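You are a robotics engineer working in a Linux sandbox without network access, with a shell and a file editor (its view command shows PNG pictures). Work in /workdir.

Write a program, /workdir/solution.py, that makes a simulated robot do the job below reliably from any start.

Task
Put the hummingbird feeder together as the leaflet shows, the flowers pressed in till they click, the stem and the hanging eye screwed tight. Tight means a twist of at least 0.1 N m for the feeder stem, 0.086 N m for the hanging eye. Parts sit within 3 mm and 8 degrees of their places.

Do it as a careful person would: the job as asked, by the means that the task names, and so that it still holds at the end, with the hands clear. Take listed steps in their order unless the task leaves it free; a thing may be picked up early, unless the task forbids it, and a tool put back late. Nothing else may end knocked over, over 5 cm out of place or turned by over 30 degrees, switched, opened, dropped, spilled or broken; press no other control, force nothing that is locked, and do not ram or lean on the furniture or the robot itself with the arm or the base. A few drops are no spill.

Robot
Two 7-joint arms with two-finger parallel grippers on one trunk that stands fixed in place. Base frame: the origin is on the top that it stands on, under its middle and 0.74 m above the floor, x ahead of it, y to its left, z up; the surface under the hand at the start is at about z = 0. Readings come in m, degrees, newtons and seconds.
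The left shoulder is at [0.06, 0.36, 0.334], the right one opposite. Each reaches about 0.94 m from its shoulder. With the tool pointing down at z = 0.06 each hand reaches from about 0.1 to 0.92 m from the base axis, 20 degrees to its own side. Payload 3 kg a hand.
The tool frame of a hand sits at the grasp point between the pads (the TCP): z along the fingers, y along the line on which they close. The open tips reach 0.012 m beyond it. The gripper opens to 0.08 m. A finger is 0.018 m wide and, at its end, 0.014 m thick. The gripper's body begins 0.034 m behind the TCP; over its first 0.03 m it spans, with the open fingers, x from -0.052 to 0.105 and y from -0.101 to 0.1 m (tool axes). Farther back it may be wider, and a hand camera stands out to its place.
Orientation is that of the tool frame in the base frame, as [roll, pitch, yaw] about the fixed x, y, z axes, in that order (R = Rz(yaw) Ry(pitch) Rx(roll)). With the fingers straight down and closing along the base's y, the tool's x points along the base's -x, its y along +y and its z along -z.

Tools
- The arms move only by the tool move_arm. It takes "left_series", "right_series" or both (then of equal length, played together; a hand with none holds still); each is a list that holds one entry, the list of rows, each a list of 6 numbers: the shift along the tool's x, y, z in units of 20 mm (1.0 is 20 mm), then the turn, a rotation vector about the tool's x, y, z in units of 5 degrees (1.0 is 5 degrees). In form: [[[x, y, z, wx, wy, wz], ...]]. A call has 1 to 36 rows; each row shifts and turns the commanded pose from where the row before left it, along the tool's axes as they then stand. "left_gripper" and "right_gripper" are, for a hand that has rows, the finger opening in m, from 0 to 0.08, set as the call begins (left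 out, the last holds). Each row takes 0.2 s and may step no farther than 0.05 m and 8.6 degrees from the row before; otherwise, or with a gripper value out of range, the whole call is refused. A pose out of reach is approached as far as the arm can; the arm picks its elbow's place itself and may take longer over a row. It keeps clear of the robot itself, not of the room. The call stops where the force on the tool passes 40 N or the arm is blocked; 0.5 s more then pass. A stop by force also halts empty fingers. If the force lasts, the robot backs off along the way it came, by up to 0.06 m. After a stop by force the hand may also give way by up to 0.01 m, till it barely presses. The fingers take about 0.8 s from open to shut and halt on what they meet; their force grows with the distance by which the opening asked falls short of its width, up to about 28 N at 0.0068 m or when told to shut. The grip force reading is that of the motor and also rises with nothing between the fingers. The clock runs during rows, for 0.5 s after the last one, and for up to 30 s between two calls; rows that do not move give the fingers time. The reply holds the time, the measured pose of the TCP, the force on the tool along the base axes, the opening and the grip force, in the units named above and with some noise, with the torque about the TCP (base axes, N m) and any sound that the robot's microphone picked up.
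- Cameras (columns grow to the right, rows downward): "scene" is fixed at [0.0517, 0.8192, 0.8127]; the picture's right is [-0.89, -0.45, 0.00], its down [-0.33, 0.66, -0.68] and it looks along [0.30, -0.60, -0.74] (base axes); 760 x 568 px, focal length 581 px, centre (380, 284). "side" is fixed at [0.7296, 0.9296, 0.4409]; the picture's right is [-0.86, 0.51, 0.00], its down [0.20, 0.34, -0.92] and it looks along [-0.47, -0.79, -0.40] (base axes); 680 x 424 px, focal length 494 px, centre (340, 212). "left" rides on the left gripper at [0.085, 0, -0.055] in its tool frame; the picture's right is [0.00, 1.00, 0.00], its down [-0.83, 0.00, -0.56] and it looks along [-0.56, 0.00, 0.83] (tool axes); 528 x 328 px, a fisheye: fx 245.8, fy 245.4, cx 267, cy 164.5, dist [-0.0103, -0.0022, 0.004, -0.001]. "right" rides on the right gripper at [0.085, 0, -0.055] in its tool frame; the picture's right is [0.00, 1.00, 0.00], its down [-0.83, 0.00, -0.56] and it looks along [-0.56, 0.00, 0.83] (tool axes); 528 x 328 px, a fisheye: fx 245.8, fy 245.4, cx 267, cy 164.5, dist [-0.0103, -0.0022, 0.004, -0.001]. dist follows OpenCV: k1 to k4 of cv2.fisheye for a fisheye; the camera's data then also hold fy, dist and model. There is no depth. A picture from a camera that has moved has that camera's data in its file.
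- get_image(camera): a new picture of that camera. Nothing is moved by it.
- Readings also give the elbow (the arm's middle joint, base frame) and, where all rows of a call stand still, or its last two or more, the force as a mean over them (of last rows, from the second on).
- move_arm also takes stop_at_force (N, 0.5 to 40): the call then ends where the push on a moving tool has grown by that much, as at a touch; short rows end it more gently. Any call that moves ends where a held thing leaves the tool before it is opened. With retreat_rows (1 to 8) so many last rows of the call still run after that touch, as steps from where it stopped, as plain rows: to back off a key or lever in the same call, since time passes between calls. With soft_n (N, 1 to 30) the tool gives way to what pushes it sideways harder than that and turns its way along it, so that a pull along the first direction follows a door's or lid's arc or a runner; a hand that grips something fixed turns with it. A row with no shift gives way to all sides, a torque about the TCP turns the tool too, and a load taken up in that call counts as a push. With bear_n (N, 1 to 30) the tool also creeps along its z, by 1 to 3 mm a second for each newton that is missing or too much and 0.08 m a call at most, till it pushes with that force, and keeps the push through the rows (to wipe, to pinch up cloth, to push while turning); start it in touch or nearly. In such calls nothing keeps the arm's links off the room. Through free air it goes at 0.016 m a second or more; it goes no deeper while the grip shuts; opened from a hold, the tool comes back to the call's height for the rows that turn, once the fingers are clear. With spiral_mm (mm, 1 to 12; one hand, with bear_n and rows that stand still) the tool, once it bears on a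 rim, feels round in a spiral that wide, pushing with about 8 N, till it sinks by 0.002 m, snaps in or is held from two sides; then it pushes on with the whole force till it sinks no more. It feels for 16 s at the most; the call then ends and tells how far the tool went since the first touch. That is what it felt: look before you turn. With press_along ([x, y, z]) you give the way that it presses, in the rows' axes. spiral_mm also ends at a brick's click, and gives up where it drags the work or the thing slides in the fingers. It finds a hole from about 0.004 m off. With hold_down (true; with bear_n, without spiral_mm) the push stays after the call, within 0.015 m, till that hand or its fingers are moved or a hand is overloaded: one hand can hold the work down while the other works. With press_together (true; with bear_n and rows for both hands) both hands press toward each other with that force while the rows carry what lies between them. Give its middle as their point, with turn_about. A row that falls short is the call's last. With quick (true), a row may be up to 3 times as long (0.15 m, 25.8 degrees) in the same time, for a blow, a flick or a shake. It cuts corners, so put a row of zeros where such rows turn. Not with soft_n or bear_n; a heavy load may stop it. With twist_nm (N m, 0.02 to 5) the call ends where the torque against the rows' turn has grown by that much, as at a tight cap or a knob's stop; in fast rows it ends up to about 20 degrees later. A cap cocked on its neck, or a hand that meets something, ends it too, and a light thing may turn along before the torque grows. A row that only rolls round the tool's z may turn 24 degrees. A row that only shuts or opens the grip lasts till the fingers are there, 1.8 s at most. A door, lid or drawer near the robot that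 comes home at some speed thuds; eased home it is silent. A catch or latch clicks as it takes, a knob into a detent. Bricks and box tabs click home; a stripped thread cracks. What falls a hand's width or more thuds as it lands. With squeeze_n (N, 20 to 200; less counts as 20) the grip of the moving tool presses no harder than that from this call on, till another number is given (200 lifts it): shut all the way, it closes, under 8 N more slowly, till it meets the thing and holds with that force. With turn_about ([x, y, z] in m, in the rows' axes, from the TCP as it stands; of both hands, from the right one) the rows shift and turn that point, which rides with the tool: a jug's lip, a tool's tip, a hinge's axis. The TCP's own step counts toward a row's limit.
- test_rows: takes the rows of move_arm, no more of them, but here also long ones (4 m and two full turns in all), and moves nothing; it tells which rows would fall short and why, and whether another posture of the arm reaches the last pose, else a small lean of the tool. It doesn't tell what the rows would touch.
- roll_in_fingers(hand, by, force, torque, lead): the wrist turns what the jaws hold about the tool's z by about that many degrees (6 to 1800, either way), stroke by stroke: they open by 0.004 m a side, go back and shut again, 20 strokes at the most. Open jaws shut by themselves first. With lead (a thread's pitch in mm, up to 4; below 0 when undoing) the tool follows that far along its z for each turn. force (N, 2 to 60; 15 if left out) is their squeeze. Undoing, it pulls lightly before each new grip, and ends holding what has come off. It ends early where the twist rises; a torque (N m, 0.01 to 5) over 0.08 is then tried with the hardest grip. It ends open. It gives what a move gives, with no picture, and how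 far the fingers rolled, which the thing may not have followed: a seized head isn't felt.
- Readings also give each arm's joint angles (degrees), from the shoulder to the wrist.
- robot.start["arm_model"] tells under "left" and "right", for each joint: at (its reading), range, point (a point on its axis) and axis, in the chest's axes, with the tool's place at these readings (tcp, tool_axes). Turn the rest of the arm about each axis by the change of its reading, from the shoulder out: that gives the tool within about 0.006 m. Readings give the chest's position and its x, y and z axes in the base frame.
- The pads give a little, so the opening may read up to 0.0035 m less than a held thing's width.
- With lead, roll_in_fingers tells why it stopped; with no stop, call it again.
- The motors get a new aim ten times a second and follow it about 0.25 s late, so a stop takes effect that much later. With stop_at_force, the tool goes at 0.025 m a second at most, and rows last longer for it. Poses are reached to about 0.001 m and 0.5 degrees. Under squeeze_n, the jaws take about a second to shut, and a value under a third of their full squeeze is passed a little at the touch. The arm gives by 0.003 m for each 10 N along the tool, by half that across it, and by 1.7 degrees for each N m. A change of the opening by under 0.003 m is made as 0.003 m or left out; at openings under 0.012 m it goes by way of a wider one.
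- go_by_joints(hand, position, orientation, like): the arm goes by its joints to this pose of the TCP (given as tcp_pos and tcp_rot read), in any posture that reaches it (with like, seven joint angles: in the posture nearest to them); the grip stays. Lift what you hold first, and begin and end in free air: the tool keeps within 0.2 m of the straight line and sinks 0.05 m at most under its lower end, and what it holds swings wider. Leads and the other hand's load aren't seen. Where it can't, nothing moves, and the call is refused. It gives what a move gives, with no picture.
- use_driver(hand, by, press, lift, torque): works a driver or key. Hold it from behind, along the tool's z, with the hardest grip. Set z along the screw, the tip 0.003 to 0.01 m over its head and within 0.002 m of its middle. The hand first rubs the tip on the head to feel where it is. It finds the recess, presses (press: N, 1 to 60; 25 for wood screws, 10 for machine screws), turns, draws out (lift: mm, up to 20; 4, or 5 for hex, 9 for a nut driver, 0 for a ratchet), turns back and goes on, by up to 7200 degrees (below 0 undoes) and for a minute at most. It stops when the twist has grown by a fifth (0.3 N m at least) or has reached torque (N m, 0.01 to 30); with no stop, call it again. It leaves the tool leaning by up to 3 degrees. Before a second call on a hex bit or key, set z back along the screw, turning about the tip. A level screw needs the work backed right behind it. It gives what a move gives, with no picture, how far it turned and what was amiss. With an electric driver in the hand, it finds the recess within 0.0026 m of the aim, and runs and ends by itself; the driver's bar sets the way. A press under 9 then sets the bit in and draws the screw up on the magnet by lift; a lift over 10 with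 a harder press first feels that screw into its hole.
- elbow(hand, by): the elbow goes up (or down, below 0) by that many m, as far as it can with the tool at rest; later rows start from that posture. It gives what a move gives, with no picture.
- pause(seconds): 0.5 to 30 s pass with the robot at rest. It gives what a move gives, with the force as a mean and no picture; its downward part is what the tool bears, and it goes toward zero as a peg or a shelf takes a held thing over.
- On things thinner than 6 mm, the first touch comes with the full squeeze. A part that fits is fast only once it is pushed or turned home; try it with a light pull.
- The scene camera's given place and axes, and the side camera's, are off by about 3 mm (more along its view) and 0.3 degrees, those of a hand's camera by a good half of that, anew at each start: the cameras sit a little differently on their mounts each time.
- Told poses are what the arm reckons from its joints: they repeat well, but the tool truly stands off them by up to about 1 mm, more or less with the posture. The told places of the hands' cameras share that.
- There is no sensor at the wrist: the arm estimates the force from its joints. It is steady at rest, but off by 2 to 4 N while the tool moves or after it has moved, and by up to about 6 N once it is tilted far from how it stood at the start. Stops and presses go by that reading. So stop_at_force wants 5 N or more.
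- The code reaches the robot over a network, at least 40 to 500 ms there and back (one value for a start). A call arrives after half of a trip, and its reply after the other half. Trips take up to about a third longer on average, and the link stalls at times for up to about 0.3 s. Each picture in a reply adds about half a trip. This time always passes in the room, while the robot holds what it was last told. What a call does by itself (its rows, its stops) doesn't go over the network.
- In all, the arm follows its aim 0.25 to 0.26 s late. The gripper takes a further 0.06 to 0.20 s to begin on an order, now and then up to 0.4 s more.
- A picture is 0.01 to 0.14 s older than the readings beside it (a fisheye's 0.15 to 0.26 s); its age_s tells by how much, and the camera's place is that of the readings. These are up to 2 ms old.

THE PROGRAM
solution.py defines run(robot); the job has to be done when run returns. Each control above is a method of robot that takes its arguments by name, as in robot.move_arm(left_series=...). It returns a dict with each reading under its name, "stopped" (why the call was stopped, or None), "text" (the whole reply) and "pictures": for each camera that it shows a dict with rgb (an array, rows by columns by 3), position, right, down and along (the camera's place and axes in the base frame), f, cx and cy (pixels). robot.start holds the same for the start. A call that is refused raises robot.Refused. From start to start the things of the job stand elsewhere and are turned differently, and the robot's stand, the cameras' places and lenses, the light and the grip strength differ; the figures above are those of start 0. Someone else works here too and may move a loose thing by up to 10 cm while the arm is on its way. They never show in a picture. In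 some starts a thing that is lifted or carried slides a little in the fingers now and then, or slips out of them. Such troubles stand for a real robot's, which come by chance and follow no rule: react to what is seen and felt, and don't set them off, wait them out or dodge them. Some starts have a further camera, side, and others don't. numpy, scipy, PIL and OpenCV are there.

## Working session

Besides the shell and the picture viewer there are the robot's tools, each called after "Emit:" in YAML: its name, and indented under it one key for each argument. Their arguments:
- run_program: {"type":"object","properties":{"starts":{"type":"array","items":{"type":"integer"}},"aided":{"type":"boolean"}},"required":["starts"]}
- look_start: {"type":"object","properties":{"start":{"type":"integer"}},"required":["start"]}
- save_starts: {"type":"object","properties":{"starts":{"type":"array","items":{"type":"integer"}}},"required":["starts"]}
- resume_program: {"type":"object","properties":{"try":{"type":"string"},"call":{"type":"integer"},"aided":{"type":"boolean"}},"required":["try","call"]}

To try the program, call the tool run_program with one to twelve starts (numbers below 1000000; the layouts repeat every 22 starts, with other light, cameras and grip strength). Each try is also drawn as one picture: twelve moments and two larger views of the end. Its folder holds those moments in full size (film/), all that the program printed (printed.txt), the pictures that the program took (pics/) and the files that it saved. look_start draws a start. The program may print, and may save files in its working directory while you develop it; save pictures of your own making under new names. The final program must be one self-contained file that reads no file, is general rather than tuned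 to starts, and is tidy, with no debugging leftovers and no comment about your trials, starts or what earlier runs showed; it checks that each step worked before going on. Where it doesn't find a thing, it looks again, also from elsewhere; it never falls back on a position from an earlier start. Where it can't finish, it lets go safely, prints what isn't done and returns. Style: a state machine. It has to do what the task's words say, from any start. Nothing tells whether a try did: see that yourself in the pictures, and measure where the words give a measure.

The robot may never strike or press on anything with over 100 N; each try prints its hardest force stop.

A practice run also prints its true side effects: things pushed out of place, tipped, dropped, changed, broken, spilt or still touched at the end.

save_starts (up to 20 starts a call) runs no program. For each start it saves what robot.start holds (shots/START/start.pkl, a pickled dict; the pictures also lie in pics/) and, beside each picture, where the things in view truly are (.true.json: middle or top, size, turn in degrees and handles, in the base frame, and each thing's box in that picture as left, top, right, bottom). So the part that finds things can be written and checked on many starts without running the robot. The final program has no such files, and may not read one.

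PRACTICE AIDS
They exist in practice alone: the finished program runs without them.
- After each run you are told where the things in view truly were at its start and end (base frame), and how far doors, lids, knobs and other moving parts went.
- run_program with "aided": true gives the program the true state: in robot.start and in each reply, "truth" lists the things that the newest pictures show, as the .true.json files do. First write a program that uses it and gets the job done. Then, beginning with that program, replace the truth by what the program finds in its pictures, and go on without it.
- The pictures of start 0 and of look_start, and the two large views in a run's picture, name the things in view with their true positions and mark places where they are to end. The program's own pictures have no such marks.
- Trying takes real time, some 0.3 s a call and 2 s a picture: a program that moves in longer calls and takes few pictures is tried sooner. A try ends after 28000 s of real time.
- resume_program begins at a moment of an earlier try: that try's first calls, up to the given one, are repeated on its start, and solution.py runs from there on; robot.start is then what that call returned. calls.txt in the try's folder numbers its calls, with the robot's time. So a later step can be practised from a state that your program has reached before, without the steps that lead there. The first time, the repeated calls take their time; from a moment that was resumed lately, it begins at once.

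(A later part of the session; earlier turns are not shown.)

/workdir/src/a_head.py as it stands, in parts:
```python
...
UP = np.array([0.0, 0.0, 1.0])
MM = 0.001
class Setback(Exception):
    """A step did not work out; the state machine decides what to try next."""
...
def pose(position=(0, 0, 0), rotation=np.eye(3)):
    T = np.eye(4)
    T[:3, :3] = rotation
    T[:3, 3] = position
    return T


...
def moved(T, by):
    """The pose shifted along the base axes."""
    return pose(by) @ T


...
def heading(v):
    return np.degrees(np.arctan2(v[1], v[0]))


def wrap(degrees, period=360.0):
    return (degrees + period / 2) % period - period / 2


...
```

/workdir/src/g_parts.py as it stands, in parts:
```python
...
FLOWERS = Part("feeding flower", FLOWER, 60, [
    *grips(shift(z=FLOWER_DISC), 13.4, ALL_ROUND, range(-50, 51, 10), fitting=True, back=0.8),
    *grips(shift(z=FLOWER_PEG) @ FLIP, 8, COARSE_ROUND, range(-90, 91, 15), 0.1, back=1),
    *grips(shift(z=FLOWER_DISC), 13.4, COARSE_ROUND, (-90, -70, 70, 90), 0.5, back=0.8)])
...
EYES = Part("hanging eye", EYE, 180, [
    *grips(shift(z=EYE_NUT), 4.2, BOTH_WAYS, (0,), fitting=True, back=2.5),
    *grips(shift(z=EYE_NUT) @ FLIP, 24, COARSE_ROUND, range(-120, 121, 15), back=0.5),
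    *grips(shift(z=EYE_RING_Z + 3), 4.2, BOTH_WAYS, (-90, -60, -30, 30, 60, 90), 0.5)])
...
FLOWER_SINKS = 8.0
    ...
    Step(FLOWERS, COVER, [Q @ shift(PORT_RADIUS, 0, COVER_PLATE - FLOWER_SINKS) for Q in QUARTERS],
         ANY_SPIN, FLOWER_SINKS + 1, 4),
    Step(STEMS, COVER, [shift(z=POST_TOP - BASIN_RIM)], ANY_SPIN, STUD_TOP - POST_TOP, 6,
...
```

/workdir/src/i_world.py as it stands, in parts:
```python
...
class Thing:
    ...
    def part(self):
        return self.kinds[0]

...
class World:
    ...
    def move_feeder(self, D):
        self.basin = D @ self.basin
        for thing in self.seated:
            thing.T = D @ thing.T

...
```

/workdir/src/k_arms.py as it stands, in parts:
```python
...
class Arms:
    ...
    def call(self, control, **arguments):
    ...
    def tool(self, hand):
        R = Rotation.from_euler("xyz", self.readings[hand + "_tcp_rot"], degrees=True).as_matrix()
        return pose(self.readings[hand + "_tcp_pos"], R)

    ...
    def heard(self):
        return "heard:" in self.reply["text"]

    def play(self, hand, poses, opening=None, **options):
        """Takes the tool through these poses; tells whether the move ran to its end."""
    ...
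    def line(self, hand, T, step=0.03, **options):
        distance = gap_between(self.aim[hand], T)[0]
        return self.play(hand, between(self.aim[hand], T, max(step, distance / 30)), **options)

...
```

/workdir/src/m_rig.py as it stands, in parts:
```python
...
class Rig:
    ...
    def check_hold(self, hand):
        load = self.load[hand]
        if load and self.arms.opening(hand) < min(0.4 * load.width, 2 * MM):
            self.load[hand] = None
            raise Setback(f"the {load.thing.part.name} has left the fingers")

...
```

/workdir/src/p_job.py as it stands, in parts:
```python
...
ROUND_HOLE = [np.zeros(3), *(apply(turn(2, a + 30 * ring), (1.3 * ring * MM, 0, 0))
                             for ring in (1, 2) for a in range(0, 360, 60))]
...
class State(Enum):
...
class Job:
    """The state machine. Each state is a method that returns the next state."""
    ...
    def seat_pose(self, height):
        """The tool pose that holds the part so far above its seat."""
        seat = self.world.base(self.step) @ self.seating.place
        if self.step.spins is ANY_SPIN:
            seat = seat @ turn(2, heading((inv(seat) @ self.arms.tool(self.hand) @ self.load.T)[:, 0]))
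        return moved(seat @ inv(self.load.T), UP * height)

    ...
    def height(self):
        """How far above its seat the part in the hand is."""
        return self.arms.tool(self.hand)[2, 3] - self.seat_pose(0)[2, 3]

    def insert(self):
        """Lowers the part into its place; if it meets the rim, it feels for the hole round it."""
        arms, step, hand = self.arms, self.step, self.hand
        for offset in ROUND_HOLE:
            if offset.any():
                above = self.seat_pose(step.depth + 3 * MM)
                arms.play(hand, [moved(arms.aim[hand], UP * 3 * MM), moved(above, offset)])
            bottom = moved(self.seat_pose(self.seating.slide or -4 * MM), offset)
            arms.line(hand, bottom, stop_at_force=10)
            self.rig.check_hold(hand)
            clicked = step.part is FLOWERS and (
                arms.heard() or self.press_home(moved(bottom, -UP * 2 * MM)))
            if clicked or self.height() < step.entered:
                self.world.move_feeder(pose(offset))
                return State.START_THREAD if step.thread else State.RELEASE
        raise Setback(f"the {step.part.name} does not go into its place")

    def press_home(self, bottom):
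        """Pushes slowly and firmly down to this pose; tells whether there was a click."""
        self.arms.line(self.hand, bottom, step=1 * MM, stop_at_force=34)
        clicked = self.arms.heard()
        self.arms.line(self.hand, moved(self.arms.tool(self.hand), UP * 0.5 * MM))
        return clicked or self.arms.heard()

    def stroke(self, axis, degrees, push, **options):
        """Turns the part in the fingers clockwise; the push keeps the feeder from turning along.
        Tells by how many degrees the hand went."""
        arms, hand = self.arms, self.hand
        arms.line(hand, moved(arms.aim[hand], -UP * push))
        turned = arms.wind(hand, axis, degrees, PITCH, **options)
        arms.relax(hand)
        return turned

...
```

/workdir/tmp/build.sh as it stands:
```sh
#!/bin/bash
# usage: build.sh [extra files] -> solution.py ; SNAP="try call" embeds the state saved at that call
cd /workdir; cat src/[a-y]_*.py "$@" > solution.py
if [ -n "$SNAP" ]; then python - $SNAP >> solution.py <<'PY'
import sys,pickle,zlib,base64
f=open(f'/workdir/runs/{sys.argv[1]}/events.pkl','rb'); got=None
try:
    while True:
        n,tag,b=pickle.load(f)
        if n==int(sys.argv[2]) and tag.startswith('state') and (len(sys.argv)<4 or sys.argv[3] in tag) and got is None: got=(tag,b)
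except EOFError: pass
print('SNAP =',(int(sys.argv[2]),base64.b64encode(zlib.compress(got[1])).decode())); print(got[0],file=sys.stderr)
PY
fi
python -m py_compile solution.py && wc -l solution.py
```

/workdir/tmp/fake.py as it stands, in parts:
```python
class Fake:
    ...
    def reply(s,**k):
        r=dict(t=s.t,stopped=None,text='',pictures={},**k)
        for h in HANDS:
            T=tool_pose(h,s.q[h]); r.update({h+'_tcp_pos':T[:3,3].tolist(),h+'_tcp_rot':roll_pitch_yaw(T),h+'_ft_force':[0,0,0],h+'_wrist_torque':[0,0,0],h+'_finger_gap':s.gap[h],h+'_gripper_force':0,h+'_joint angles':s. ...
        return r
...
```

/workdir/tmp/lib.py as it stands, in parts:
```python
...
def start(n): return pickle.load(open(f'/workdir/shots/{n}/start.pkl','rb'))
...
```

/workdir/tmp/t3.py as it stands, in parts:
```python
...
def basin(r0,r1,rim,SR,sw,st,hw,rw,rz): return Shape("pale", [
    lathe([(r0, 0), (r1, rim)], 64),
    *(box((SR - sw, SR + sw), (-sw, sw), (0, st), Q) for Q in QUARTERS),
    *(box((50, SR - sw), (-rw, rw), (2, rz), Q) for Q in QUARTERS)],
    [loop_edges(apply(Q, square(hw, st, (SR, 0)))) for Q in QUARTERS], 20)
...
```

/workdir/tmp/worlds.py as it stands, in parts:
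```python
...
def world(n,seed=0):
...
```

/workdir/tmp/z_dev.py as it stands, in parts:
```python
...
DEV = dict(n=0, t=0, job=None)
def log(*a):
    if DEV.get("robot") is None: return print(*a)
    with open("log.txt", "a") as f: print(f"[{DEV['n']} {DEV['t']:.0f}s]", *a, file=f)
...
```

```bash
cd /workdir; cat src/i_world.py src/k_arms.py src/m_rig.py
```

```text
# --------------------------------------------------------------------------------------------
# What is known about the table
# --------------------------------------------------------------------------------------------

SMALL_PARTS = {"red": ((PERCHES,), 30 * MM), "brass": ((FLOWERS, EYES), 21 * MM),
               "teal": ((BEADS,), 18 * MM), "green": ((MOATS,), 34 * MM)}
LUMP = Shape("dark", [lathe([(30, -12), (30, 28)], 10)], spacing=20)
UNSEEN = Shape("dark", [box((130, 800), (-1000, 1000), (0, 160)), Solid(
    [(x, y, z) for y in (-1000, 1000) for x, z in ((520, 0), (640, 270), (800, 270), (800, 0))])],
    spacing=300)
NEXT_TABLE = Shape("dark", [box((-300, 900), (0, 600), (0, 250))], spacing=300)


class Thing:
    """A part at a pose, or, unless posed, just a patch of colour that may be one of some kinds.
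    A part on a thread is not fast till it is tight; it has so many degrees yet to turn."""

    def __init__(self, kinds, T, posed=True):
        self.kinds, self.T, self.posed = kinds, T, posed
        self.fast, self.to_turn = True, 0.0

    @property
    def part(self):
        return self.kinds[0]

    @property
    def centre(self):
        return apply(self.T, self.part.shape.middle) if self.posed else self.T[:3, 3]

    @property
    def small(self):
        return self.part not in (COVERS, GUARDS, STEMS)

    def body(self):
        return self.part.shape if self.posed else LUMP, self.T


class World:
    """The poses of the leaflet, the block and the basin, the loose parts and the seated ones."""

    def __init__(self):
        self.leaflet = self.block = self.basin = None
        self.ends = None
        self.loose, self.seated = [], []

    @property
    def wall(self):
        return 0.76 if self.leaflet is None else self.leaflet[0, 3] + LEAFLET_DEPTH * MM + 0.01

    def count(self, part):
        return sum(thing.part is part and thing.fast for thing in self.seated)

    def base(self, step):
        """The pose of what the part of this step goes on."""
        return next(T for shape, T in self.feeder() if shape is step.base)

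    def feeder(self):
        return [(BASIN, self.basin)] + [thing.body() for thing in self.seated]

    def free_places(self, step):
        taken = [thing.T[:3, 3] for thing in self.seated if thing.part is step.part]
        return [place for place in step.places if all(
            np.linalg.norm(apply(self.base(step), place[:3, 3]) - p) > 0.02 for p in taken)]

    def seat(self, thing, step):
        """Counts the loose thing as seated if it lies in one of the step's free places."""
        for place, spin in product(self.free_places(step), step.spins):
            seat = self.base(step) @ place @ spin
            off = inv(seat) @ thing.T
            if step.spins is ANY_SPIN:
                seat = seat @ turn(2, heading(off[:, 0]))
            apart = apply(thing.T, step.part.shape.middle) - apply(seat, step.part.shape.middle)
            if np.linalg.norm(apart) < 3 * MM and gap_between(seat, thing.T)[1] < 8:
                thing.T = seat
                self.loose.remove(thing)
                self.seated.append(thing)
                return True
        return False

    def known(self, without=()):
        """The (shape, pose) of everything whose pose is known."""
        fixed = [(LEAFLET, self.leaflet), (BLOCK, self.block), (BASIN, self.basin)]
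        return [(shape, T) for shape, T in fixed if T is not None and shape not in without] + [
            thing.body() for thing in self.seated + self.loose
            if thing.posed and thing not in without]

    def obstacles(self, without=()):
        found = self.known(without) + [thing.body() for thing in self.loose
                                       if not thing.posed and thing not in without]
        if self.ends is None:
            return found + [(UNSEEN, np.eye(4))]
        return found + [(NEXT_TABLE, shift(y=self.ends[0] - 0.7)),
                        (NEXT_TABLE, shift(y=self.ends[1] + 0.1))]

    def ground(self, xy):
        """The height of what a loose part lies on at these places."""
        points = np.concatenate([xy, np.full(np.shape(xy)[:-1] + (1,), 0.01)], axis=-1)
        z = np.zeros(points.shape[:-1])
        if self.block is not None:
            z[BLOCK.distance(apply(inv(self.block), points)) < 0] = BLOCK_TOP * MM
        if self.count(COVERS):
            z[np.linalg.norm(xy - self.basin[:2, 3], axis=-1) < 0.076] = (
                BASIN_RIM + COVER_PLATE) * MM
        return z

    def move_feeder(self, D):
        self.basin = D @ self.basin
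        for thing in self.seated:
            thing.T = D @ thing.T

    def chart(self, views, colour=None, without=(), **region):
        """A chart of the robot's own table, without the leaflet and the known things of a colour."""
        hidden = [(shape, T) for shape, T in self.known(without)
                  if shape.colour == colour or shape is LEAFLET]
        chart = Chart(views, hidden, **region)
        chart.valid = (chart.xy[..., 1] > self.ends[0]) & (chart.xy[..., 1] < self.ends[1])
        for shape, T in hidden:
            if shape in (LEAFLET, BLOCK, COVER):
                chart.valid &= ~chart.covered(shape, T, T[2, 3] + 2 * MM, 8 * MM)
        return chart

    def survey(self, views):
        """Finds everything anew in views of the whole table."""
        used = [thing.part for thing in self.seated]
        self.loose, self.leaflet, self.block = [], None, None
        self.ends = table_ends(Chart(views))
        chart = self.chart(views)
        self.leaflet, self.block = (fit.T if fit else None
                                    for fit in (find_leaflet(chart), find_block(chart)))
        chart = self.chart(views)
        self.locate_feeder(chart)
        if COVERS not in used:
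            self.add(COVERS, find_cover(chart))
        if GUARDS not in used:
            self.add(GUARDS, find_guard(self.chart(views, "red"), self.known()))
        if STEMS not in used:
            self.add(STEMS, find_standing_stem(self.chart(views, "brass"), lambda xy: 6 * MM * (
                self.ground(xy) > 0), self.known()))
        self.restock(views)

    def add(self, part, fit):
        if fit:
            self.loose.append(Thing((part,), fit.T))

    def locate_feeder(self, chart):
        T = find_covered_basin(chart) if self.count(COVERS) else find_basin(chart)
        if T is None:
            raise Setback("the basin is not to be seen")
        if self.basin is None:
            self.basin = T
        T = min((T @ Q for Q in QUARTERS), key=lambda T: gap_between(T, self.basin)[1])
        self.move_feeder(T @ inv(self.basin))
        if self.count(COVERS):
            self.follow_feeder(chart.views)

    def follow_feeder(self, views):
        """Corrects the pose of the feeder by its cover and perches; tells by how many degrees it
        has turned clockwise."""
        blockers = [body for body in self.known() if body[0] not in (BASIN, COVER, PERCH)]
        fit = best_fit(COVER_AND_PERCHES, [self.basin @ turn(2, -a) for a in (0, 6, 12)], views,
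                       blockers)
        if fit.support < 0.3:
            raise Setback("the feeder cannot be made out")
        D = fit.T @ inv(self.basin)
        self.move_feeder(D)
        return -heading(D[:, 0])

    def restock(self, views, middle=None, radius=0.13):
        """Lists the patches of colour that no known thing explains, all over the table or round
        a point, and strikes off the small things that are plainly gone."""
        region = {} if middle is None else dict(low=middle[:2] - radius - 0.04,
                                                high=middle[:2] + radius + 0.04)

        def within(point):
            return middle is None or np.linalg.norm((point - middle)[:2]) < radius

        for colour, (kinds, size) in SMALL_PARTS.items():
            small = [thing for thing in self.loose if thing.part in kinds and within(thing.centre)]
            chart = self.chart(views, colour, small, **region)
            z = self.ground(chart.xy) + 0.012
            image = chart.map(colour, z, 3)
            for thing in small:
                if chart.area(image, thing.centre, 0.7 * size) < 25 and all(
                        view.seen(thing.centre[None], self.known([thing]))[0] for view in views):
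                    self.loose.remove(thing)
            listed = [thing for thing in self.loose if thing.part in kinds]
            for spot in filter(within, chart.spots(image, z, size)):
                if all(np.linalg.norm((thing.centre - spot)[:2]) > size for thing in listed):
                    self.loose.append(Thing(kinds, pose(spot), posed=False))
                    continue
                thing = min(listed, key=lambda thing: np.linalg.norm((thing.centre - spot)[:2]))
                if not thing.posed:
                    thing.T = pose(spot)

    def identify(self, thing, views):
        """Finds out what the thing is and how it lies; tells whether the views show that well."""
        blockers = self.known([thing])
        ground = float(self.ground(thing.centre[:2]))
        fits = [find_pose(part, thing.centre, views, blockers, ground, [thing.T][:thing.posed])
                for part in thing.kinds]
        fit, part = max(zip(fits, thing.kinds), key=lambda pair: pair[0].score * pair[0].support)
        if fit.support < 0.4 or fit.purities.mean() < 0.3:
            return False
        thing.kinds, thing.T, thing.posed = (part,), self.rested(part, fit.T), True
        return True

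    def rested(self, part, T):
        """The pose, made level and set on the ground if it is nearly so."""
        about = pose(part.shape.middle)
        if part is BEADS and T[2, 2] < 0:
            T = T @ about @ FLIP @ inv(about)
        if angle(T[:3, 2], UP * np.sign(T[2, 2])) < 5 and part not in (PERCHES, STEMS):
            T = frame(apply(T, part.shape.middle), UP * np.sign(T[2, 2]), T[:3, 1]) @ inv(about)
        corners = apply(T, part.shape.corners)
        lowest = corners[np.argmin(corners[:, 2])]
        drop = lowest[2] - self.ground(lowest[:2])
        return moved(T, -UP * drop) if abs(drop) < 3 * MM else T


# --------------------------------------------------------------------------------------------
# The robot's controls, in poses
# --------------------------------------------------------------------------------------------

class Arms:
    """Sends moves and keeps the newest readings."""

    def __init__(self, robot):
        self.robot, self.reply = robot, robot.start
        self.readings = dict(robot.start)
        self.aim = {hand: self.tool(hand) for hand in HANDS}
        self.resting = True
        self.mount = {hand: calibrate_camera(robot.start["pictures"][hand], self.opening(hand))
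                      for hand in HANDS}

    def call(self, control, **arguments):
        try:
            self.reply = getattr(self.robot, control)(**arguments)
        except self.robot.Refused as refusal:
            raise Setback(f"{control} was refused: {refusal}") from None
        self.readings.update(self.reply)
        self.resting = control in ("pause", "get_image")
        return self.reply

    def tool(self, hand):
        R = Rotation.from_euler("xyz", self.readings[hand + "_tcp_rot"], degrees=True).as_matrix()
        return pose(self.readings[hand + "_tcp_pos"], R)

    def joints(self, hand):
        return np.array(self.readings[hand + "_joint angles"], float)

    def opening(self, hand):
        return float(np.clip(self.readings[hand + "_finger_gap"], 0, WIDE_OPEN))

    def force(self, hand):
        return np.array(self.readings[hand + "_ft_force"], float)

    def heard(self):
        return "heard:" in self.reply["text"]

    def play(self, hand, poses, opening=None, **options):
        """Takes the tool through these poses; tells whether the move ran to its end."""
        rows = []
        for A, B in zip([self.aim[hand]] + poses, poses):
            D = inv(A) @ B
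            rows.append([*(D[:3, 3] / 0.02), *(np.degrees(rotvec(D[:3, :3])) / 5)])
        if opening is not None:
            options[hand + "_gripper"] = float(np.clip(opening, 0, WIDE_OPEN))
        reply = self.call("move_arm", **{hand + "_series": [np.round(rows, 5).tolist()]}, **options)
        short = reply["stopped"] or "out of reach" in reply["text"]
        self.aim[hand] = self.tool(hand) if short else poses[-1]
        return not short

    def line(self, hand, T, step=0.03, **options):
        distance = gap_between(self.aim[hand], T)[0]
        return self.play(hand, between(self.aim[hand], T, max(step, distance / 30)), **options)

    def grip(self, hand, opening):
        self.play(hand, [self.aim[hand]], opening)

    def shut(self, hand, squeeze=200):
        self.play(hand, [self.aim[hand]], 0.0, squeeze_n=squeeze)

    def relax(self, hand):
        """Takes back whatever the tool presses with."""
        self.line(hand, self.tool(hand))

    def wrist_room(self, hand, way):
        """By how many degrees the tool can still roll about its z, forward (1) or back (-1)."""
        low, high = JOINT_RANGE[6] + (14, -14)
        now = self.joints(hand)[6]
        return max(high - now if (way > 0) == (hand == "right") else now - low, 1.0)

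    def wind(self, hand, axis, degrees, pitch=0.0, step=15):
        """Turns the tool clockwise about the vertical through this point, sinking with the pitch;
        tells by how many degrees it got."""
        start = self.aim[hand]
        angles = np.linspace(0, degrees, int(abs(degrees) / step) + 2)[1:]
        self.play(hand, [moved(wound(start, axis, a), -UP * pitch * a / 360) for a in angles])
        got = heading(start[:, 1]) - heading(self.aim[hand][:, 1])
        return degrees / 2 + wrap(got - degrees / 2)

    def swing(self, hand, joints):
        """Goes to this posture by the joints; tells whether the robot agreed to."""
        T = tool_pose(hand, joints)
        try:
            reply = self.call("go_by_joints", hand=hand, position=T[:3, 3].tolist(),
                              orientation=np.array(roll_pitch_yaw(T)).tolist(),
                              like=np.asarray(joints).tolist())
        except Setback:
            return False
        self.aim[hand] = self.tool(hand) if reply["stopped"] else T
        return True

    def pause(self, seconds=0.5):
        self.call("pause", seconds=seconds)

    def picture(self, hand):
        if not self.resting:
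            self.pause()
        return self.call("get_image", camera=hand)["pictures"][hand]


# --------------------------------------------------------------------------------------------
# The arms in the room: safe moves and looks
# --------------------------------------------------------------------------------------------

PARKING = {"left": (0.3, 0.58), "right": (0.3, -0.58)}


def overlook(x, y):
    """The tool pose whose camera looks down on this place from high up."""
    return shift(x, y, 0.46) @ turn(1, CAMERA_SLANT - 5) @ DOWN @ pose(-CAMERA_MOUNT[:3, 3])


class Load:
    """A thing in a hand, its pose in the tool frame, and the opening that held it at first."""

    def __init__(self, thing, T, width):
        self.thing, self.T, self.width = thing, T, width
        self.setbacks = 0

    def body(self):
        return self.thing.part.shape, self.T


class Rig:
    def __init__(self, robot):
        self.arms, self.world = Arms(robot), World()
        self.load = dict.fromkeys(HANDS)
        self.shunned = {hand: [] for hand in HANDS}
        self.parking = {}
        for hand in HANDS:
            options = postures(hand, overlook(*PARKING[hand]))
            self.parking[hand] = Reach(options[np.argmin(posture_cost(options))], 0.0)

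    def hand_bodies(self, hand):
        T, load = self.arms.tool(hand), self.load[hand]
        return hand_shapes(T, self.arms.opening(hand)) + (
            [(load.body()[0], T @ load.T)] if load else [])

    def space(self, hand, without=(), other_joints=None, other_opening=WIDE_OPEN):
        """The room for this arm, with the other one as it stands, or in the given posture."""
        other = OTHER[hand]
        if other_joints is None:
            other_joints, bodies = self.arms.joints(other), self.hand_bodies(other)
        else:
            bodies = hand_shapes(tool_pose(other, other_joints), other_opening)
        return Space(hand, self.world.obstacles(without), self.world.wall,
                     robot_balls(other, other_joints, WIDE_OPEN)[0], bodies)

    def own_space(self, hand, without=()):
        """The room for this arm once the other one is parked."""
        return self.space(hand, without, self.parking[OTHER[hand]].joints)

    def dislike(self, hand):
        """A cost for postures like those to which no way was found."""
        return lambda joints: sum(5.0 * (np.abs(joints - bad).max(axis=1) < 30)
                                  for bad in self.shunned[hand])

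    def reach(self, space, start, ends=(), opening=WIDE_OPEN, load=None, **options):
        return find_reach(space, self.arms.joints(space.hand), start, list(ends), opening, load,
                          self.dislike(space.hand), **options)

    def viewpoint(self, space, point, choices, screens, penalty=None):
        return find_view(space, self.arms.joints(space.hand), point, choices, screens, penalty,
                         self.dislike(space.hand))

    def try_travel(self, hand, reach):
        """Goes through free air to the posture of the reach; tells whether there was a way."""
        arms, load = self.arms, self.load[hand]
        if np.abs(reach.joints - arms.joints(hand)).max() < 1:
            return True
        refused = []
        while len(refused) < 4:
            route = find_route(self.space(hand), arms.joints(hand), reach.joints,
                               arms.opening(hand), load and load.body(), refused)
            if route is None:
                break
            for goal in route:
                leg = np.array([arms.joints(hand), goal])
                if not all(self.swing(hand, joints) for joints in short_legs(hand, *leg)):
                    refused.append(leg)
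                    break
            else:
                return True
        self.shunned[hand].append(reach.joints)
        return False

    def travel(self, hand, reach):
        if reach is None or not self.try_travel(hand, reach):
            raise Setback(f"the {hand} arm has no way for its next move")

    def swing(self, hand, joints):
        """Goes to the posture by the joints; tells whether the robot agreed to."""
        if not self.arms.swing(hand, joints):
            return False
        self.check_hold(hand)
        if self.arms.reply["stopped"]:
            raise Setback(f"the {hand} arm was stopped: {self.arms.reply['stopped']}")
        return True

    def check_hold(self, hand):
        load = self.load[hand]
        if load and self.arms.opening(hand) < min(0.4 * load.width, 2 * MM):
            self.load[hand] = None
            raise Setback(f"the {load.thing.part.name} has left the fingers")

    def is_parked(self, hand):
        return gap_between(self.arms.tool(hand), overlook(*PARKING[hand]))[0] < 0.01

    def park(self, hand):
        """Takes the arm out of the way; if the other one blocks it, that one goes first."""
        if not self.is_parked(hand) and not self.try_travel(hand, self.parking[hand]):
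            self.travel(OTHER[hand], self.parking[OTHER[hand]])
            self.travel(hand, self.parking[hand])

    def look(self, hand):
        """A picture of that hand's camera, taken at rest."""
        arms, other = self.arms, OTHER[hand]
        picture = arms.picture(hand)
        blockers = [(PALM_BODY, arms.tool(hand)), (PALM, arms.tool(other)), *FIXTURES,
                    *((FINGER_SHADOW, arms.tool(h) @ F)
                      for h in HANDS for F in finger_poses(arms.opening(h)))]
        balls = np.concatenate([robot_balls(h, arms.joints(h), WIDE_OPEN)[0] for h in HANDS])
        return View(picture, arms.tool(hand) @ arms.mount[hand], blockers, balls)
```

```bash
cd /workdir; cat src/n_choose.py tmp/z_dev.py
```

```text
# --------------------------------------------------------------------------------------------
# Choosing grips, seats and meeting places
# --------------------------------------------------------------------------------------------

STANDOFF = 0.07
HOVER = 0.04
WITHDRAW = 0.045
MEETING_POINTS = [(0.44, 0.0, 0.33), (0.5, 0.0, 0.39)]


class Plan:
    """A hand, the posture in which it starts, its opening, and what else a move needs."""

    def __init__(self, hand, reach, cost, opening, **more):
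        self.hand, self.reach, self.cost, self.opening = hand, reach, cost, opening
        self.__dict__.update(more)


def openings(width):
    """The openings with which to come at something this wide, and their costs."""
    return [(round(min(width + 2 * slack * MM, WIDE_OPEN), 4), cost)
            for slack, cost in ((8, 0.0), (4.5, 0.15), (2.5, 0.45))]


def way_in(T):
    return np.array([T @ shift(z=-back) for back in (0, 0.012, 0.03)])


def own_gap(part, poses, opening):
    return shape_gap(carried(poses, hand_skin(round(opening, 4))), [(part.shape, np.eye(4))]).min()


@lru_cache(maxsize=None)
def is_sound(part, grip):
    """Whether the fingers get to this grip and shut without meeting the part elsewhere."""
    return (own_gap(part, way_in(grip.T), openings(grip.width)[-1][0]) > 0
            and own_gap(part, grip.T, grip.width + 1.2 * MM) > 0)


def pinches(thing):
    """Grips from all sides above that catch whatever of the part comes between the pads."""
    shape, found = thing.part.shape, []
    cloud = apply(thing.T, shape.cloud)
    cores = [shape.middle] + [max(shape.solids, key=lambda solid: solid.volume).middle]
    leans = [(0, 0), (-22, 0), (22, 0), (-40, 0), (0, -14), (0, 14), (-25, -14), (-25, 14)]
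    for core, yaw, (pitch, roll) in product(cores, range(0, 360, 15), leans):
        T = pose(apply(thing.T, core)) @ turn(2, yaw) @ turn(1, pitch) @ turn(0, roll) @ DOWN
        tips = apply(T, [(x, y, 0.012) for x in (-0.009, 0.009) for y in (-0.032, 0.032)])
        T = T @ shift(z=min(0, (tips[:, 2].min() - cloud[:, 2].min() - 2 * MM) / -T[2, 2]))
        local = apply(inv(T), cloud)
        local = local[(np.abs(local[:, 0]) < 9.5 * MM) & (local[:, 2] < 12 * MM)]
        if len(local) < 30:
            continue
        low, high = local[:, 1].min(), local[:, 1].max()
        a, b = (local[np.abs(local[:, 1] - y) < 0.5 * MM].mean(axis=0) for y in (low, high))
        skew = angle(b - a, (0, 1, 0))
        if skew < 35 and max(a[2], b[2]) < 10 * MM and high - low < 0.06:
            found.append(Grip(inv(thing.T) @ T @ shift(y=(low + high) / 2), round(high - low, 3),
                              0.02 * skew + 30 * max(abs(a[0]), abs(b[0])), False, 3 * MM))
    return found


def make_room(space, thing, grip):
    """The grip as it can be taken where the thing lies, as (added cost, grip, opening), or None."""
    last, narrowest = grip.backed(grip.spare), openings(grip.width)[-1][0]
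    if space.hand_gap([thing.T @ last.T], narrowest)[0] < 0 or not is_sound(thing.part, grip):
        return None
    variants = [(grip.backed(by), opening, cost) for opening, cost in openings(grip.width)
                for by in np.linspace(0, grip.spare, 4)]
    for variant, opening, cost in sorted(variants, key=lambda v: v[0].cost + v[2]):
        gap = space.hand_gap(way_in(thing.T @ variant.T), opening).min()
        if gap > 1.0 * MM:
            return variant.cost - grip.cost + cost + 80 * max(0.004 - gap, 0), variant, opening
    return None


def ranked_grips(thing, candidates):
    """The grips from above as (cost, cost of the best posture, hand, grip), the handiest first."""
    found = []
    for grip in candidates:
        T = thing.T @ grip.T
        if T[2, 2] < -0.3 and apply(T, PALM.corners)[:, 2].min() > 0:
            cost = grip.cost + 0.3 * (angle(T[:3, 2], -UP) / 45) ** 2
            found += [(cost, posture_cost(postures(hand, T, step=10)).min(initial=np.inf), hand, grip)
                      for hand in HANDS]
    return sorted((option for option in found if option[1] < np.inf),
                  key=lambda option: option[0] + 2 * option[1])


def lifted(T, rise=0.07):
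    return moved(T, UP * rise)


def plan_fetch(rig, step, thing):
    """The best way to take the thing: to seat it at once, or else to hand it over, or else to
    lay it down in the open. The plan's onward tells which."""
    spaces = {hand: rig.own_space(hand, [thing]) for hand in HANDS}
    ways = [(plan_seat, lambda: [grip for grip in thing.part.grips if grip.fitting], 6)]
    if thing.T[2, 2] < 0.5 or not thing.small:
        ways.append((plan_meeting, lambda: thing.part.grips, 2))
    if thing.small:
        ways.append((plan_laying, lambda: thing.part.grips + pinches(thing), 4))
    on_feeder = np.linalg.norm((thing.centre - rig.world.basin[:3, 3])[:2]) < 0.02
    best, rise = None, max(0.07, on_feeder * (step.depth + 0.02))
    for number, (onward, candidates, enough) in enumerate(ways):
        tried = 0
        for cost, posture, hand, grip in ranked_grips(thing, candidates()):
            cost += 3 * number
            if tried > (enough if best and best.cost < 6 + 3 * number else 30) or (
                    best and cost + 2 * posture + 0.8 > best.cost):
                break
            room = make_room(spaces[hand], thing, grip)
            if room is None:
                continue
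            cost, grip, opening = cost + room[0], *room[1:]
            T = thing.T @ grip.T
            reach = rig.reach(spaces[hand], T @ shift(z=-STANDOFF), [T, lifted(T, rise)])
            if reach is None or (best and cost + reach.cost + 0.5 > best.cost):
                continue
            tried += 1
            then = onward(rig, step, hand, Load(thing, inv(grip.T), grip.width))
            if then and (best is None or cost + reach.cost + then.cost < best.cost):
                best = Plan(hand, reach, cost + reach.cost + then.cost, opening, grip=grip,
                            onward=onward, rise=rise)
        if best and best.cost < 6 + 3 * number:
            break
    return best


def release_pose(rig, step, seat, load, space):
    """How far above its seat the part has to be let go, and with which opening; None if the
    hand finds no room there."""
    for slide in np.arange(0, step.part.slide + MM, 3 * MM):
        T = moved(seat @ inv(load.T), UP * slide)
        for opening, cost in openings(load.width)[1:]:
            gap = space.hand_gap(way_in(T), opening).min()
            if gap > 0.3 * MM and space.hand_gap([T], round(load.width, 4))[0] > 0.3 * MM:
                return slide, opening, cost + 25 * slide + 40 * max(0.004 - gap, 0)
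    return None


def plan_seat(rig, step, hand, load):
    """The best free place and spin at which this hand can seat its load."""
    world, space = rig.world, rig.own_space(hand, [load.thing])
    base = world.base(step)
    places = [place @ spin for place in world.free_places(step) for spin in step.spins]
    natural = turn(2, heading(base[:2, 3] - sided(hand, pose(SHOULDER))[:2, 3])) @ DOWN
    places.sort(key=lambda place: gap_between(base @ place @ inv(load.T), natural)[1])
    best, tried = None, 0
    for place in places[::max(1, len(places) // 24)]:
        release = release_pose(rig, step, base @ place, load, space)
        if release is None:
            continue
        slide, opening, cost = release
        T = base @ place @ inv(load.T)
        end = moved(T, UP * slide)
        reach = rig.reach(space, moved(T, UP * (step.depth + HOVER)),
                          [end, end @ shift(z=-WITHDRAW)], load.width, load.body())
        if reach:
            tried += 1
            if best is None or cost + reach.cost < best.cost:
                best = Plan(hand, reach, cost + reach.cost, opening, place=place, slide=slide)
            if tried > 3:
                break
    return best


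def second_grips(load):
    """The fitting grips that another hand can take on a held part, as (cost, grip, opening)."""
    part, found = load.thing.part, []
    first = inv(load.T)
    loose = round(load.width + 9 * MM, 4)
    holder = hand_shapes(first, load.width) + [
        body for T in way_in(first) for body in hand_shapes(T, loose)]
    for grip in sorted(part.grips, key=lambda grip: grip.cost):
        if grip.fitting and angle(grip.T[:3, 2], first[:3, 2]) > 60 and grip.cost < 0.2:
            grip, opening = grip.backed(1 * MM), openings(grip.width)[1][0]
            gap = shape_gap(carried(way_in(grip.T), hand_skin(opening)), holder).min()
            if gap > 1.0 * MM and shape_gap(carried(grip.T, PALM_BALLS), holder) > -0.01:
                found.append((grip.cost + 100 * max(0.004 - gap, 0), grip, opening))
    return sorted(found, key=lambda option: option[0])


def plan_meeting(rig, step, giver, load):
    """Where both hands meet, and how the other one takes the part so that it can seat it."""
    taker, best, tried = OTHER[giver], None, 0
    spaces = {hand: rig.own_space(hand, [load.thing]) for hand in HANDS}
    across = np.array([0.0, 1.0 if giver == "right" else -1.0, 0.0])
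    for cost, grip, opening in second_grips(load)[:12]:
        seat = plan_seat(rig, step, taker, Load(load.thing, inv(grip.T), grip.width))
        if seat is None:
            continue
        first, second = inv(load.T)[:3, 2], grip.T[:3, 2]
        pair = frame(grip.T[:3, 3], first - second, first + second + 1e-3 * grip.T[:3, 0])
        for point, swing in product(MEETING_POINTS, range(0, 360, 45)):
            if abs(wrap(swing - 45)) > 45 and angle(first, second) < 140:
                continue
            part_pose = frame(point, across, turn(1, -swing)[:3, :3] @ -UP) @ inv(pair)
            give, take = part_pose @ inv(load.T), part_pose @ grip.T
            giving = rig.reach(spaces[giver], give, [give @ shift(z=-STANDOFF)], load.width,
                               load.body(), least=0.015)
            if giving is None or (best and cost + seat.cost + giving.cost > best.cost):
                continue
            space = rig.space(taker, [load.thing], giving.joints, load.width)
            taking = rig.reach(space, take @ shift(z=-STANDOFF), [take], opening)
            total = taking and cost + seat.cost + giving.cost + taking.cost
            if taking and (best is None or total < best.cost):
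                best = Plan(taker, taking, total, opening, grip=grip, giving=giving)
        tried += 1
        if best and tried > 1:
            break
    return best


def plan_laying(rig, step, hand, load):
    """A place in the open where this hand can lay its load down."""
    world, space, shape = rig.world, rig.own_space(hand, [load.thing]), load.thing.part.shape
    xy = np.mgrid[0.2:0.56:0.03, world.ends[0] + 0.12:world.ends[1] - 0.12:0.03].reshape(2, -1).T
    room = np.full(len(xy), 0.07)
    for body, T in FIXTURES + space.obstacles:
        for z, needed in ((0.01, shape.radius), (0.07, 0.08)):
            points = np.column_stack([xy, np.full(len(xy), z)])
            room = np.minimum(room, body.distance(apply(inv(T), points)) - needed)
    shoulder = sided(hand, pose(SHOULDER))[:2, 3]
    costs = (30 * (0.07 - room) + 4 * np.abs(np.linalg.norm(xy - shoulder, axis=1) - 0.45)
             + np.linalg.norm(xy - load.thing.centre[:2], axis=1))
    as_taken = load.thing.T @ inv(load.T)
    for index, attitude in product(np.argsort(costs)[:8], (as_taken, DOWN)):
        if room[index] < 5 * MM:
            continue
        for spin in (0, 90, -90, 180):
            T = turn(2, heading(xy[index] - shoulder) + spin - heading(-attitude[:3, 0])) @ attitude
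            T = moved(T, np.append(xy[index] - apply(T @ load.T, shape.middle)[:2], 0))
            opening = openings(load.width)[1][0]
            lowest = min(apply(T @ load.T, shape.corners)[:, 2].min(),
                         apply(T, hand_skin(opening)[:, :3])[:, 2].min() - 2 * MM)
            T = moved(T, UP * (1.5 * MM - lowest))
            reach = space.hand_gap(way_in(T), opening).min() > 0 and rig.reach(
                space, lifted(T), [T, T @ shift(z=-WITHDRAW)], load.width, load.body())
            if reach and reach.cost < 3:
                return Plan(hand, reach, reach.cost, opening, T=T)
    return None


def plan_turning(rig, thing, candidates):
    """The best way to get hold of a part on its thread, with room to turn it some way."""
    spaces = {hand: rig.own_space(hand, [thing]) for hand in HANDS}
    best, tried = None, 0
    for cost, _, hand, grip in ranked_grips(thing, candidates):
        room = make_room(spaces[hand], thing, grip)
        T = thing.T @ grip.T
        way = [T, wound(T, thing.T[:3, 3], 40)]
        reach = room and spaces[hand].hand_gap(between(*way), room[2]).min() > 0 and rig.reach(
            spaces[hand], T @ shift(z=-STANDOFF), way)
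        if reach:
            tried += 1
            cost += room[0] + reach.cost + 0.5 * rig.is_parked(hand)
            if best is None or cost < best.cost:
                best = Plan(hand, reach, cost, room[2], grip=grip)
            if tried > 7:
                break
    return best


# ---- dev harness
import pickle, time, io, base64, zlib, traceback, os
np.set_printoptions(precision=2, suppress=True, linewidth=200)
NAMED = {k: v for k, v in list(globals().items()) if isinstance(v, (Shape, Part))}
for _p in (PERCHES, FLOWERS, COVERS, STEMS, GUARDS, BEADS, MOATS, EYES):
    NAMED.update({f"{_p.name}#{i}": g for i, g in enumerate(_p.grips)})
for _k, _t in (("stemthread", STEM_THREAD), ("eyethread", EYE_THREAD)):
    NAMED.update({f"{_k}#{i}": g for i, g in enumerate(_t.running + _t.firm)})
NAMED.update({f"step{i}": s for i, s in enumerate(STEPS)}); NAMED.update({f"state{s.name}": s for s in State})
CLASSES = {k: v for k, v in list(globals().items()) if isinstance(v, type) and v.__module__ == Job.__module__}
NAMED.update(CLASSES)
IDS = {id(v): k for k, v in NAMED.items()}
class _P(pickle.Pickler):
    def persistent_id(self, o):
        if DEV.get("robot") is not None and o is DEV["robot"]: return "robot"
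        if id(o) in IDS: return IDS[id(o)]
        if isinstance(o, View): return ("view", dict(o.__dict__, rgb=o.rgb.astype(np.uint8), cues={}))
        if isinstance(o, dict) and "pictures" in o and o["pictures"]: return ("dict", {k: v for k, v in o.items() if k != "pictures"})
class _U(pickle.Unpickler):
    def persistent_load(self, k):
        if k == "robot": return DEV.get("robot")
        if isinstance(k, tuple):
            if k[0] == "dict": return k[1]
            v = View.__new__(View); v.__dict__.update(k[1]); v.rgb = v.rgb.astype(np.float32); return v
        return NAMED[k]
def dumps(o): f = io.BytesIO(); _P(f).dump(o); return f.getvalue()
def loads(b): return _U(io.BytesIO(b)).load()
DEV = dict(n=0, t=0, job=None)
def log(*a):
    if DEV.get("robot") is None: return print(*a)
    with open("log.txt", "a") as f: print(f"[{DEV['n']} {DEV['t']:.0f}s]", *a, file=f)
def keep(tag, o):
    if DEV.get("robot") is None: return
    with open("events.pkl", "ab") as f: pickle.dump((DEV["n"], tag, dumps(o)), f)
_call = Arms.call
def _logged(self, control, **kw):
    try: r = _call(self, control, **kw)
    except Setback as e:
        log("REFUSED", e, kw.get("hand"), self.joints(kw["hand"]) if "hand" in kw else "", np.round(kw.get("like", 0))); raise
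    DEV["n"] += 1; DEV["t"] = r.get("t", DEV["t"])
    if r.get("truth"): DEV["truth"] = r["truth"]
    if control != "get_image":
        h = kw.get("hand") or next((x for x in HANDS if x + "_series" in kw), None)
        opts = {k: (round(v, 4) if isinstance(v, float) else v) for k, v in kw.items() if k not in ("hand", "position", "orientation", "like") and "series" not in k}
        extra = {k: v for k, v in r.items() if k not in ("t", "text", "pictures", "truth", "stopped") and "joints allow" not in k and not any(k.endswith(e) for e in ("tcp_pos", "tcp_rot", "ft_force", "wrist_torque", "finger_gap", "gripper_force", "joint angles", "elbow", "mean force")) and not k.startswith("chest")}
        with open("moves.txt", "a") as f:
            print(DEV["n"], control, h or "", opts, *((np.array(r[h + "_tcp_pos"]) * 1000, "F", np.array(r[h + "_ft_force"]), "M", np.array(r[h + "_wrist_torque"]), "gap %.1f" % (r[h + "_finger_gap"] * 1000), r[h + "_gripper_force"]) if h else ()), (r["stopped"] or "")[:70], extra or "", file=f)
        with open("texts.txt", "a") as f: print(DEV["n"], r.get("text"), file=f)
    return r
Arms.call = _logged
_refine = refine
def refine(fits, views, blockers=(), *a, **k):
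    r = _refine(fits, views, blockers, *a, **k)
    job = DEV["job"]
    if job and job.state.name in ("ALIGN", "CHECK", "FETCH", "HAND_OVER", "INSERT", "START_THREAD", "SCREW", "RELEASE", "TIGHTEN", "CHECK_SCREW") and fits[0].stiffness[0, 0] != 1 / (8 * MM):
        log("  fit", *(f"| {IDS.get(id(f.shape))} d{f.drift()[:3] * 1000} r{np.degrees(f.drift()[3:])} sup{f.supports} n{f.counts}" for f in fits))
        keep("fit", (fits, views, blockers))
    return r
def _wrap(name):
    inner = getattr(Job, name)
    def method(self):
        keep("state " + name, self); c = time.process_time()
        try:
            nxt = inner(self)
        except Exception as e:
            DEV.setdefault("setbacks", []).append(f"{DEV['n']} {name}: {e}")
            log(name.upper(), "SETBACK", e, "" if isinstance(e, Setback) else traceback.format_exc()); raise
        log(name.upper(), "->", nxt.name, (self.thing.part.name, self.thing.centre.round(3), "tilt %.0f" % angle(self.thing.T[:3, 2], UP)) if name == "inspect" and self.thing else (self.hand if name == "fetch" else ""), "cpu %.0f" % (time.process_time() - c))
        return nxt
    setattr(Job, name, method)
def instrument():
    for s in State:
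        if hasattr(Job, s.name.lower()): _wrap(s.name.lower())
_survey = World.survey
def _survey2(self, views, *a, **k):
    keep("survey", views); r = _survey(self, views, *a, **k)
    log("  survey", [(t.part.name[-6:], *(t.centre[:2] * 1000).round().astype(int).tolist()) for t in self.loose]); return r
World.survey = _survey2
SNAP = None
def run(robot):
    DEV["robot"] = robot; instrument()
    if SNAP:
        DEV["n"] = SNAP[0]; job = loads(zlib.decompress(base64.b64decode(SNAP[1]))); job.arms.readings.update(robot.start)
    else:
        job = Job(robot)
    DEV["job"] = job
    try:
        job.run()
    except Exception:
        log(traceback.format_exc()); print(traceback.format_exc()[-400:])
    keep("state end", job)
    print("seated", len(job.world.seated), "t %.0f" % DEV["t"], "cpu %.0f" % time.process_time(), [x[:70] for x in DEV.get("setbacks", [])[:5]], len(DEV.get("setbacks", [])))

_play = Arms.play
def _play2(self, hand, poses, opening=None, **o):
    ok = _play(self, hand, poses, opening, **o)
    if ok and DEV.get("robot") is not None:
        D = self.tool(hand) @ inv(poses[-1])
        with open("moves.txt", "a") as f: print("      off aim", (self.tool(hand)[:3, 3] - poses[-1][:3, 3]) * 1000, np.degrees(rotvec(D[:3, :3])), file=f)
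    return ok
Arms.play = _play2
```

```bash
cd /workdir; grep -rhi -o "heard.*" runs/*/texts.txt | cut -c1-140 | sort | uniq -c | sort -rn | head; grep -n -i -B3 -A4 "heard" runs/020_start4/moves.txt | cut -c1-260 | head -60
```

```text
      1 heard: snap
88-95 move_arm right {} [340.4 148.8  66.7] F [ 0.5 -1.1  0.9] M [0.07 0.01 0.07] gap 12.9 28.8  
89-      off aim [ 0.31 -0.36  0.31] [0.14 0.01 0.06]
90-96 move_arm right {'stop_at_force': 10} [340.2 149.   64.7] F [ 0.5 -1.1 -0.1] M [0.01 0.   0.06] gap 12.9 29.2 stopped in row 1 (right hand): the force on the tool changed by as muc {'stopped in row 1 (right hand)': "the force on the tool changed by as muc
91:97 move_arm right {'bear_n': 10} [340.4 149.2  57.3] F [-0.7 -3.8  9.9] M [ 0.17 -0.03  0.08] gap 12.9 28.6  {'heard': 'snap'}
92-      off aim [ 0.2  0.2 -7.4] [ 0.31  0.04 -0.  ]
93-98 move_arm right {'bear_n': 15} [340.4 149.3  57.3] F [-3.3 -6.2 16.2] M [ 0.09 -0.02  0.05] gap 12.9 29.1  
94-      off aim [0.  0.1 0. ] [0. 0. 0.]
95-99 move_arm right {'bear_n': 20} [340.5 149.6  56.5] F [-2.1 -7.  20.1] M [0.12 0.03 0.12] gap 12.9 28.9  
```

```bash
cd /workdir; python - <<'E'
import re
p='src/k_arms.py'; s=open(p).read()
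s=s.replace('''        self.resting = True
        self.mount''','''        self.resting, self.clicks = True, 0
        self.mount''')
s=s.replace('''        self.resting = control in ("pause", "get_image")
''','''        self.resting = control in ("pause", "get_image")
        self.clicks += any(sound in self.reply.get("heard", "") for sound in ("snap", "click"))
''')
s=s.replace('''    def heard(self):
        return "heard:" in self.reply["text"]

''','')
s=s.replace('''    def relax(self, hand):''','''    def bear(self, hand, force):
        """Presses straight down with this force for a moment."""
        self.play(hand, [self.aim[hand]] * 8, bear_n=force,
                  press_along=np.round(-self.tool(hand)[2, :3], 4).tolist())
        self.aim[hand] = self.tool(hand)

    def relax(self, hand):''')
open(p,'w').write(s)
p='src/p_job.py'; s=open(p).read()
a=s.index('    def insert(self):'); b=s.index('    def stroke(self')
s=s[:a]+'''    def insert(self):
        """Lowers the part into its place; if it meets the rim, it feels for the hole round it."""
        arms, step, hand = self.arms, self.step, self.hand
        arms.clicks = 0
        for offset in ROUND_HOLE:
            if offset.any():
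                above = self.seat_pose(step.depth + 3 * MM)
                arms.play(hand, [moved(arms.aim[hand], UP * 3 * MM), moved(above, offset)])
            bottom = moved(self.seat_pose(self.seating.slide or -4 * MM), offset)
            arms.line(hand, bottom, stop_at_force=10)
            self.rig.check_hold(hand)
            if self.press_home() if step.part is FLOWERS else self.height() < step.entered:
                self.world.move_feeder(pose(offset))
                return State.START_THREAD if step.thread else State.RELEASE
        raise Setback(f"the {step.part.name} does not go into its place")

    def press_home(self):
        """Presses the flower down, and harder once its peg is in the port, till it clicks; tells
        whether it did."""
        for force in (12, 20, 30):
            if self.arms.clicks or (force > 12 and self.height() > self.step.entered):
                break
            self.arms.bear(self.hand, force)
        return self.arms.clicks > 0

'''+s[b:]
open(p,'w').write(s)
p='src/g_parts.py'; s=open(p).read()
s=s.replace("ANY_SPIN, FLOWER_SINKS + 1, 4),","ANY_SPIN, FLOWER_SINKS + 1, 7),")
open(p,'w').write(s)
E
grep -n "heard" src/*.py; cat tmp/x6.py | head -60
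```

```text
src/k_arms.py:25:        self.clicks += any(sound in self.reply.get("heard", "") for sound in ("snap", "click"))
def yaws(self):
    self.arms.call('get_image',camera='scene')
    return {t['name'].split()[-1]:(t['yaw'],t['centre'][2]) for t in DEV['truth'] if t['name'] in ('feeder basin','feeder stem','hanging eye')}
def rel(self,tag,pic=True):
    a,h=self.arms,self.hand
    s=('X',tag,'z %.1f'%(a.tool(h)[2,3]*1000),'Fz',a.force(h)[2],'Mz',a.readings[h+'_wrist_torque'][2],'g %.1f %.0f'%(a.opening(h)*1000,a.readings[h+'_gripper_force']),'STOP' if a.reply.get('stopped') else '',*[l for l in a.reply['text'].split('\n') if l.startswith('heard')])
    y=None
    if pic:
        y=yaws(self); b=y['basin'][0]; st=y['stem'][0]
        s+=('basin %.0f stem %.0f'%(b,wrap(st-b)),)
        if self.step.part is EYES and 'eye' in y: s+=('eye %.0f %.3f'%(wrap(y['eye'][0]-st),y['eye'][1]),)
    log(*s); return y
def start_thread(self): return State.SCREW
Job.start_thread=start_thread
_watch=Job.watch
def watch(self,entry):
    a,h=self.arms,self.hand
    if self.step.twist: a.wind(h,(a.aim[h]@self.load.T)[:3,3],-max(a.wrist_room(h,-1)-15,1))
    _watch(self,entry)
Job.watch=watch
def screw(self):
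    a,h,st=self.arms,self.hand,self.step
    w=self.load.width; stem=st.part is STEMS; axis=(a.aim[h]@self.load.T)[:3,3]
    room=lambda: a.wrist_room(h,1)
    z=[a.aim[h][2,3]]
    def press(P): a.line(h,pose([*a.aim[h][:2,3],z[0]-P*MM],a.aim[h][:3,:3]))
    def slow(deg,per,**o):
        n=int(round(abs(deg)/per)); T0=a.tool(h)
        ok=a.play(h,[pose(axis)@turn(2,-x)@pose(-axis)@a.aim[h] for x in np.linspace(0,deg,n+1)[1:]],**o)
        return ok,-wrap(heading(a.tool(h)[:,1])-heading(T0[:,1]))
    def regrip(zz):
        press(0); a.grip(h,w+0.009 if stem else 0.038)
        a.line(h,frame([*axis[:2],zz],-UP,a.aim[h][:3,1])); z[0]=zz
        a.wind(h,axis,-max(min(285,290-room()),5)); a.grip(h,0)
    def relative(y): return wrap(y['stem'][0]-y['basin'][0]) if stem else wrap(y['eye'][0]-y['stem'][0])
    y=rel(self,'inserted'); z0=z[0] if stem else (a.aim[h]@self.load.T)[2,3]+0.0145
    total=0; last=relative(y); k=0
    while total<2900:
        press(5)
        if k==1:
            for tw in (0.1,0.15,0.2,0.3):
                out=[]
                for _ in range(4):
                    press(5); ok,d=slow(8,1,twist_nm=tw); out.append('%s%.1f'%('' if ok else '*',d)); total+=d
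                log('X free',tw,out)
            press(5); last=relative(yaws(self))
        amount=min(room(),240 if stem or total<1700 else 60); T0=a.tool(h); j=a.joints(h)[6]
        ok=a.wind(h,axis,amount,PITCH,**({} if stem else dict(twist_nm=0.3))); total+=amount if ok else abs(a.joints(h)[6]-j)
        y=rel(self,'turn %d by %d'%(total,amount if ok else abs(a.joints(h)[6]-j))); k+=1
        done=total>1000 and (abs(wrap(last-relative(y)-amount))>25 if ok else abs(wrap(last-relative(y)-abs(a.joints(h)[6]-j)))>25 or abs(a.joints(h)[6]-j)<30)
        last=relative(y)
        if stem or room()<70 or k==1 or done: regrip(z0-min(total,1450 if stem else 2000)/360*0.0009)
        else: z[0]-=amount/360*0.0009
        if done: break
    if stem:
        for tw in (0.1,0.15,0.2,0.25,0.3):
            out=[]
            for _ in range(4):
                a.grip(h,w+0.004); press(0); a.grip(h,0); press(6); ok,d=slow(10,1,twist_nm=tw); out.append('%s%.1f'%('' if ok else '*',d))
            log('X tight',tw,out)
```

```bash
cd /workdir; python - <<'E'
p='src/p_job.py'; s=open(p).read()
s=s.replace("if self.arms.clicks or (force > 12 and self.height() > self.step.entered):","if self.arms.clicks or (force > 20 and self.height() > self.step.entered):")
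open(p,'w').write(s)
p='tmp/z_dev.py'; s=open(p).read()
s+='''

def _yaws(self, tag):
    if not (DEV.get("robot") is not None and DEV["robot"].start.get("truth")): return
    keep_ = self.arms.reply, self.arms.resting
    self.arms.call('get_image', camera='scene'); self.arms.reply, self.arms.resting = keep_
    y = {t['name'].split()[-1]: (t['yaw'], t['centre']) for t in DEV['truth'] if t['name'] in ('feeder basin', 'feeder stem', 'hanging eye')}
    s = ['TRUE', tag]
    if 'basin' in y: s += ['basin %.1f' % y['basin'][0], 'off', (np.array(y['basin'][1][:2]) - self.world.basin[:2, 3]) * 1000, 'dyaw %.1f' % wrap(y['basin'][0] - heading(self.world.basin[:, 0]), 90)]
    if 'stem' in y and 'basin' in y: s += ['stem-basin %.1f z %.4f' % (wrap(y['stem'][0] - y['basin'][0]), y['stem'][1][2])]
    if 'eye' in y and 'stem' in y and self.step.part is EYES: s += ['eye-stem %.1f z %.4f' % (wrap(y['eye'][0] - y['stem'][0]), y['eye'][1][2])]
    log(*s)
_stroke = Job.stroke
def _stroke2(self, axis, degrees, push, **o):
    if self.state is State.START_THREAD: _yaws(self, 'engage')
    r = _stroke(self, axis, degrees, push, **o)
    _yaws(self, 'stroke %.0f/%.0f grip %.0f' % (r, degrees, self.arms.readings[self.hand + '_gripper_force'])); return r
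Job.stroke = _stroke2
'''
open(p,'w').write(s)
E
tmp/build.sh tmp/z_dev.py
```

```text
2805 solution.py
```

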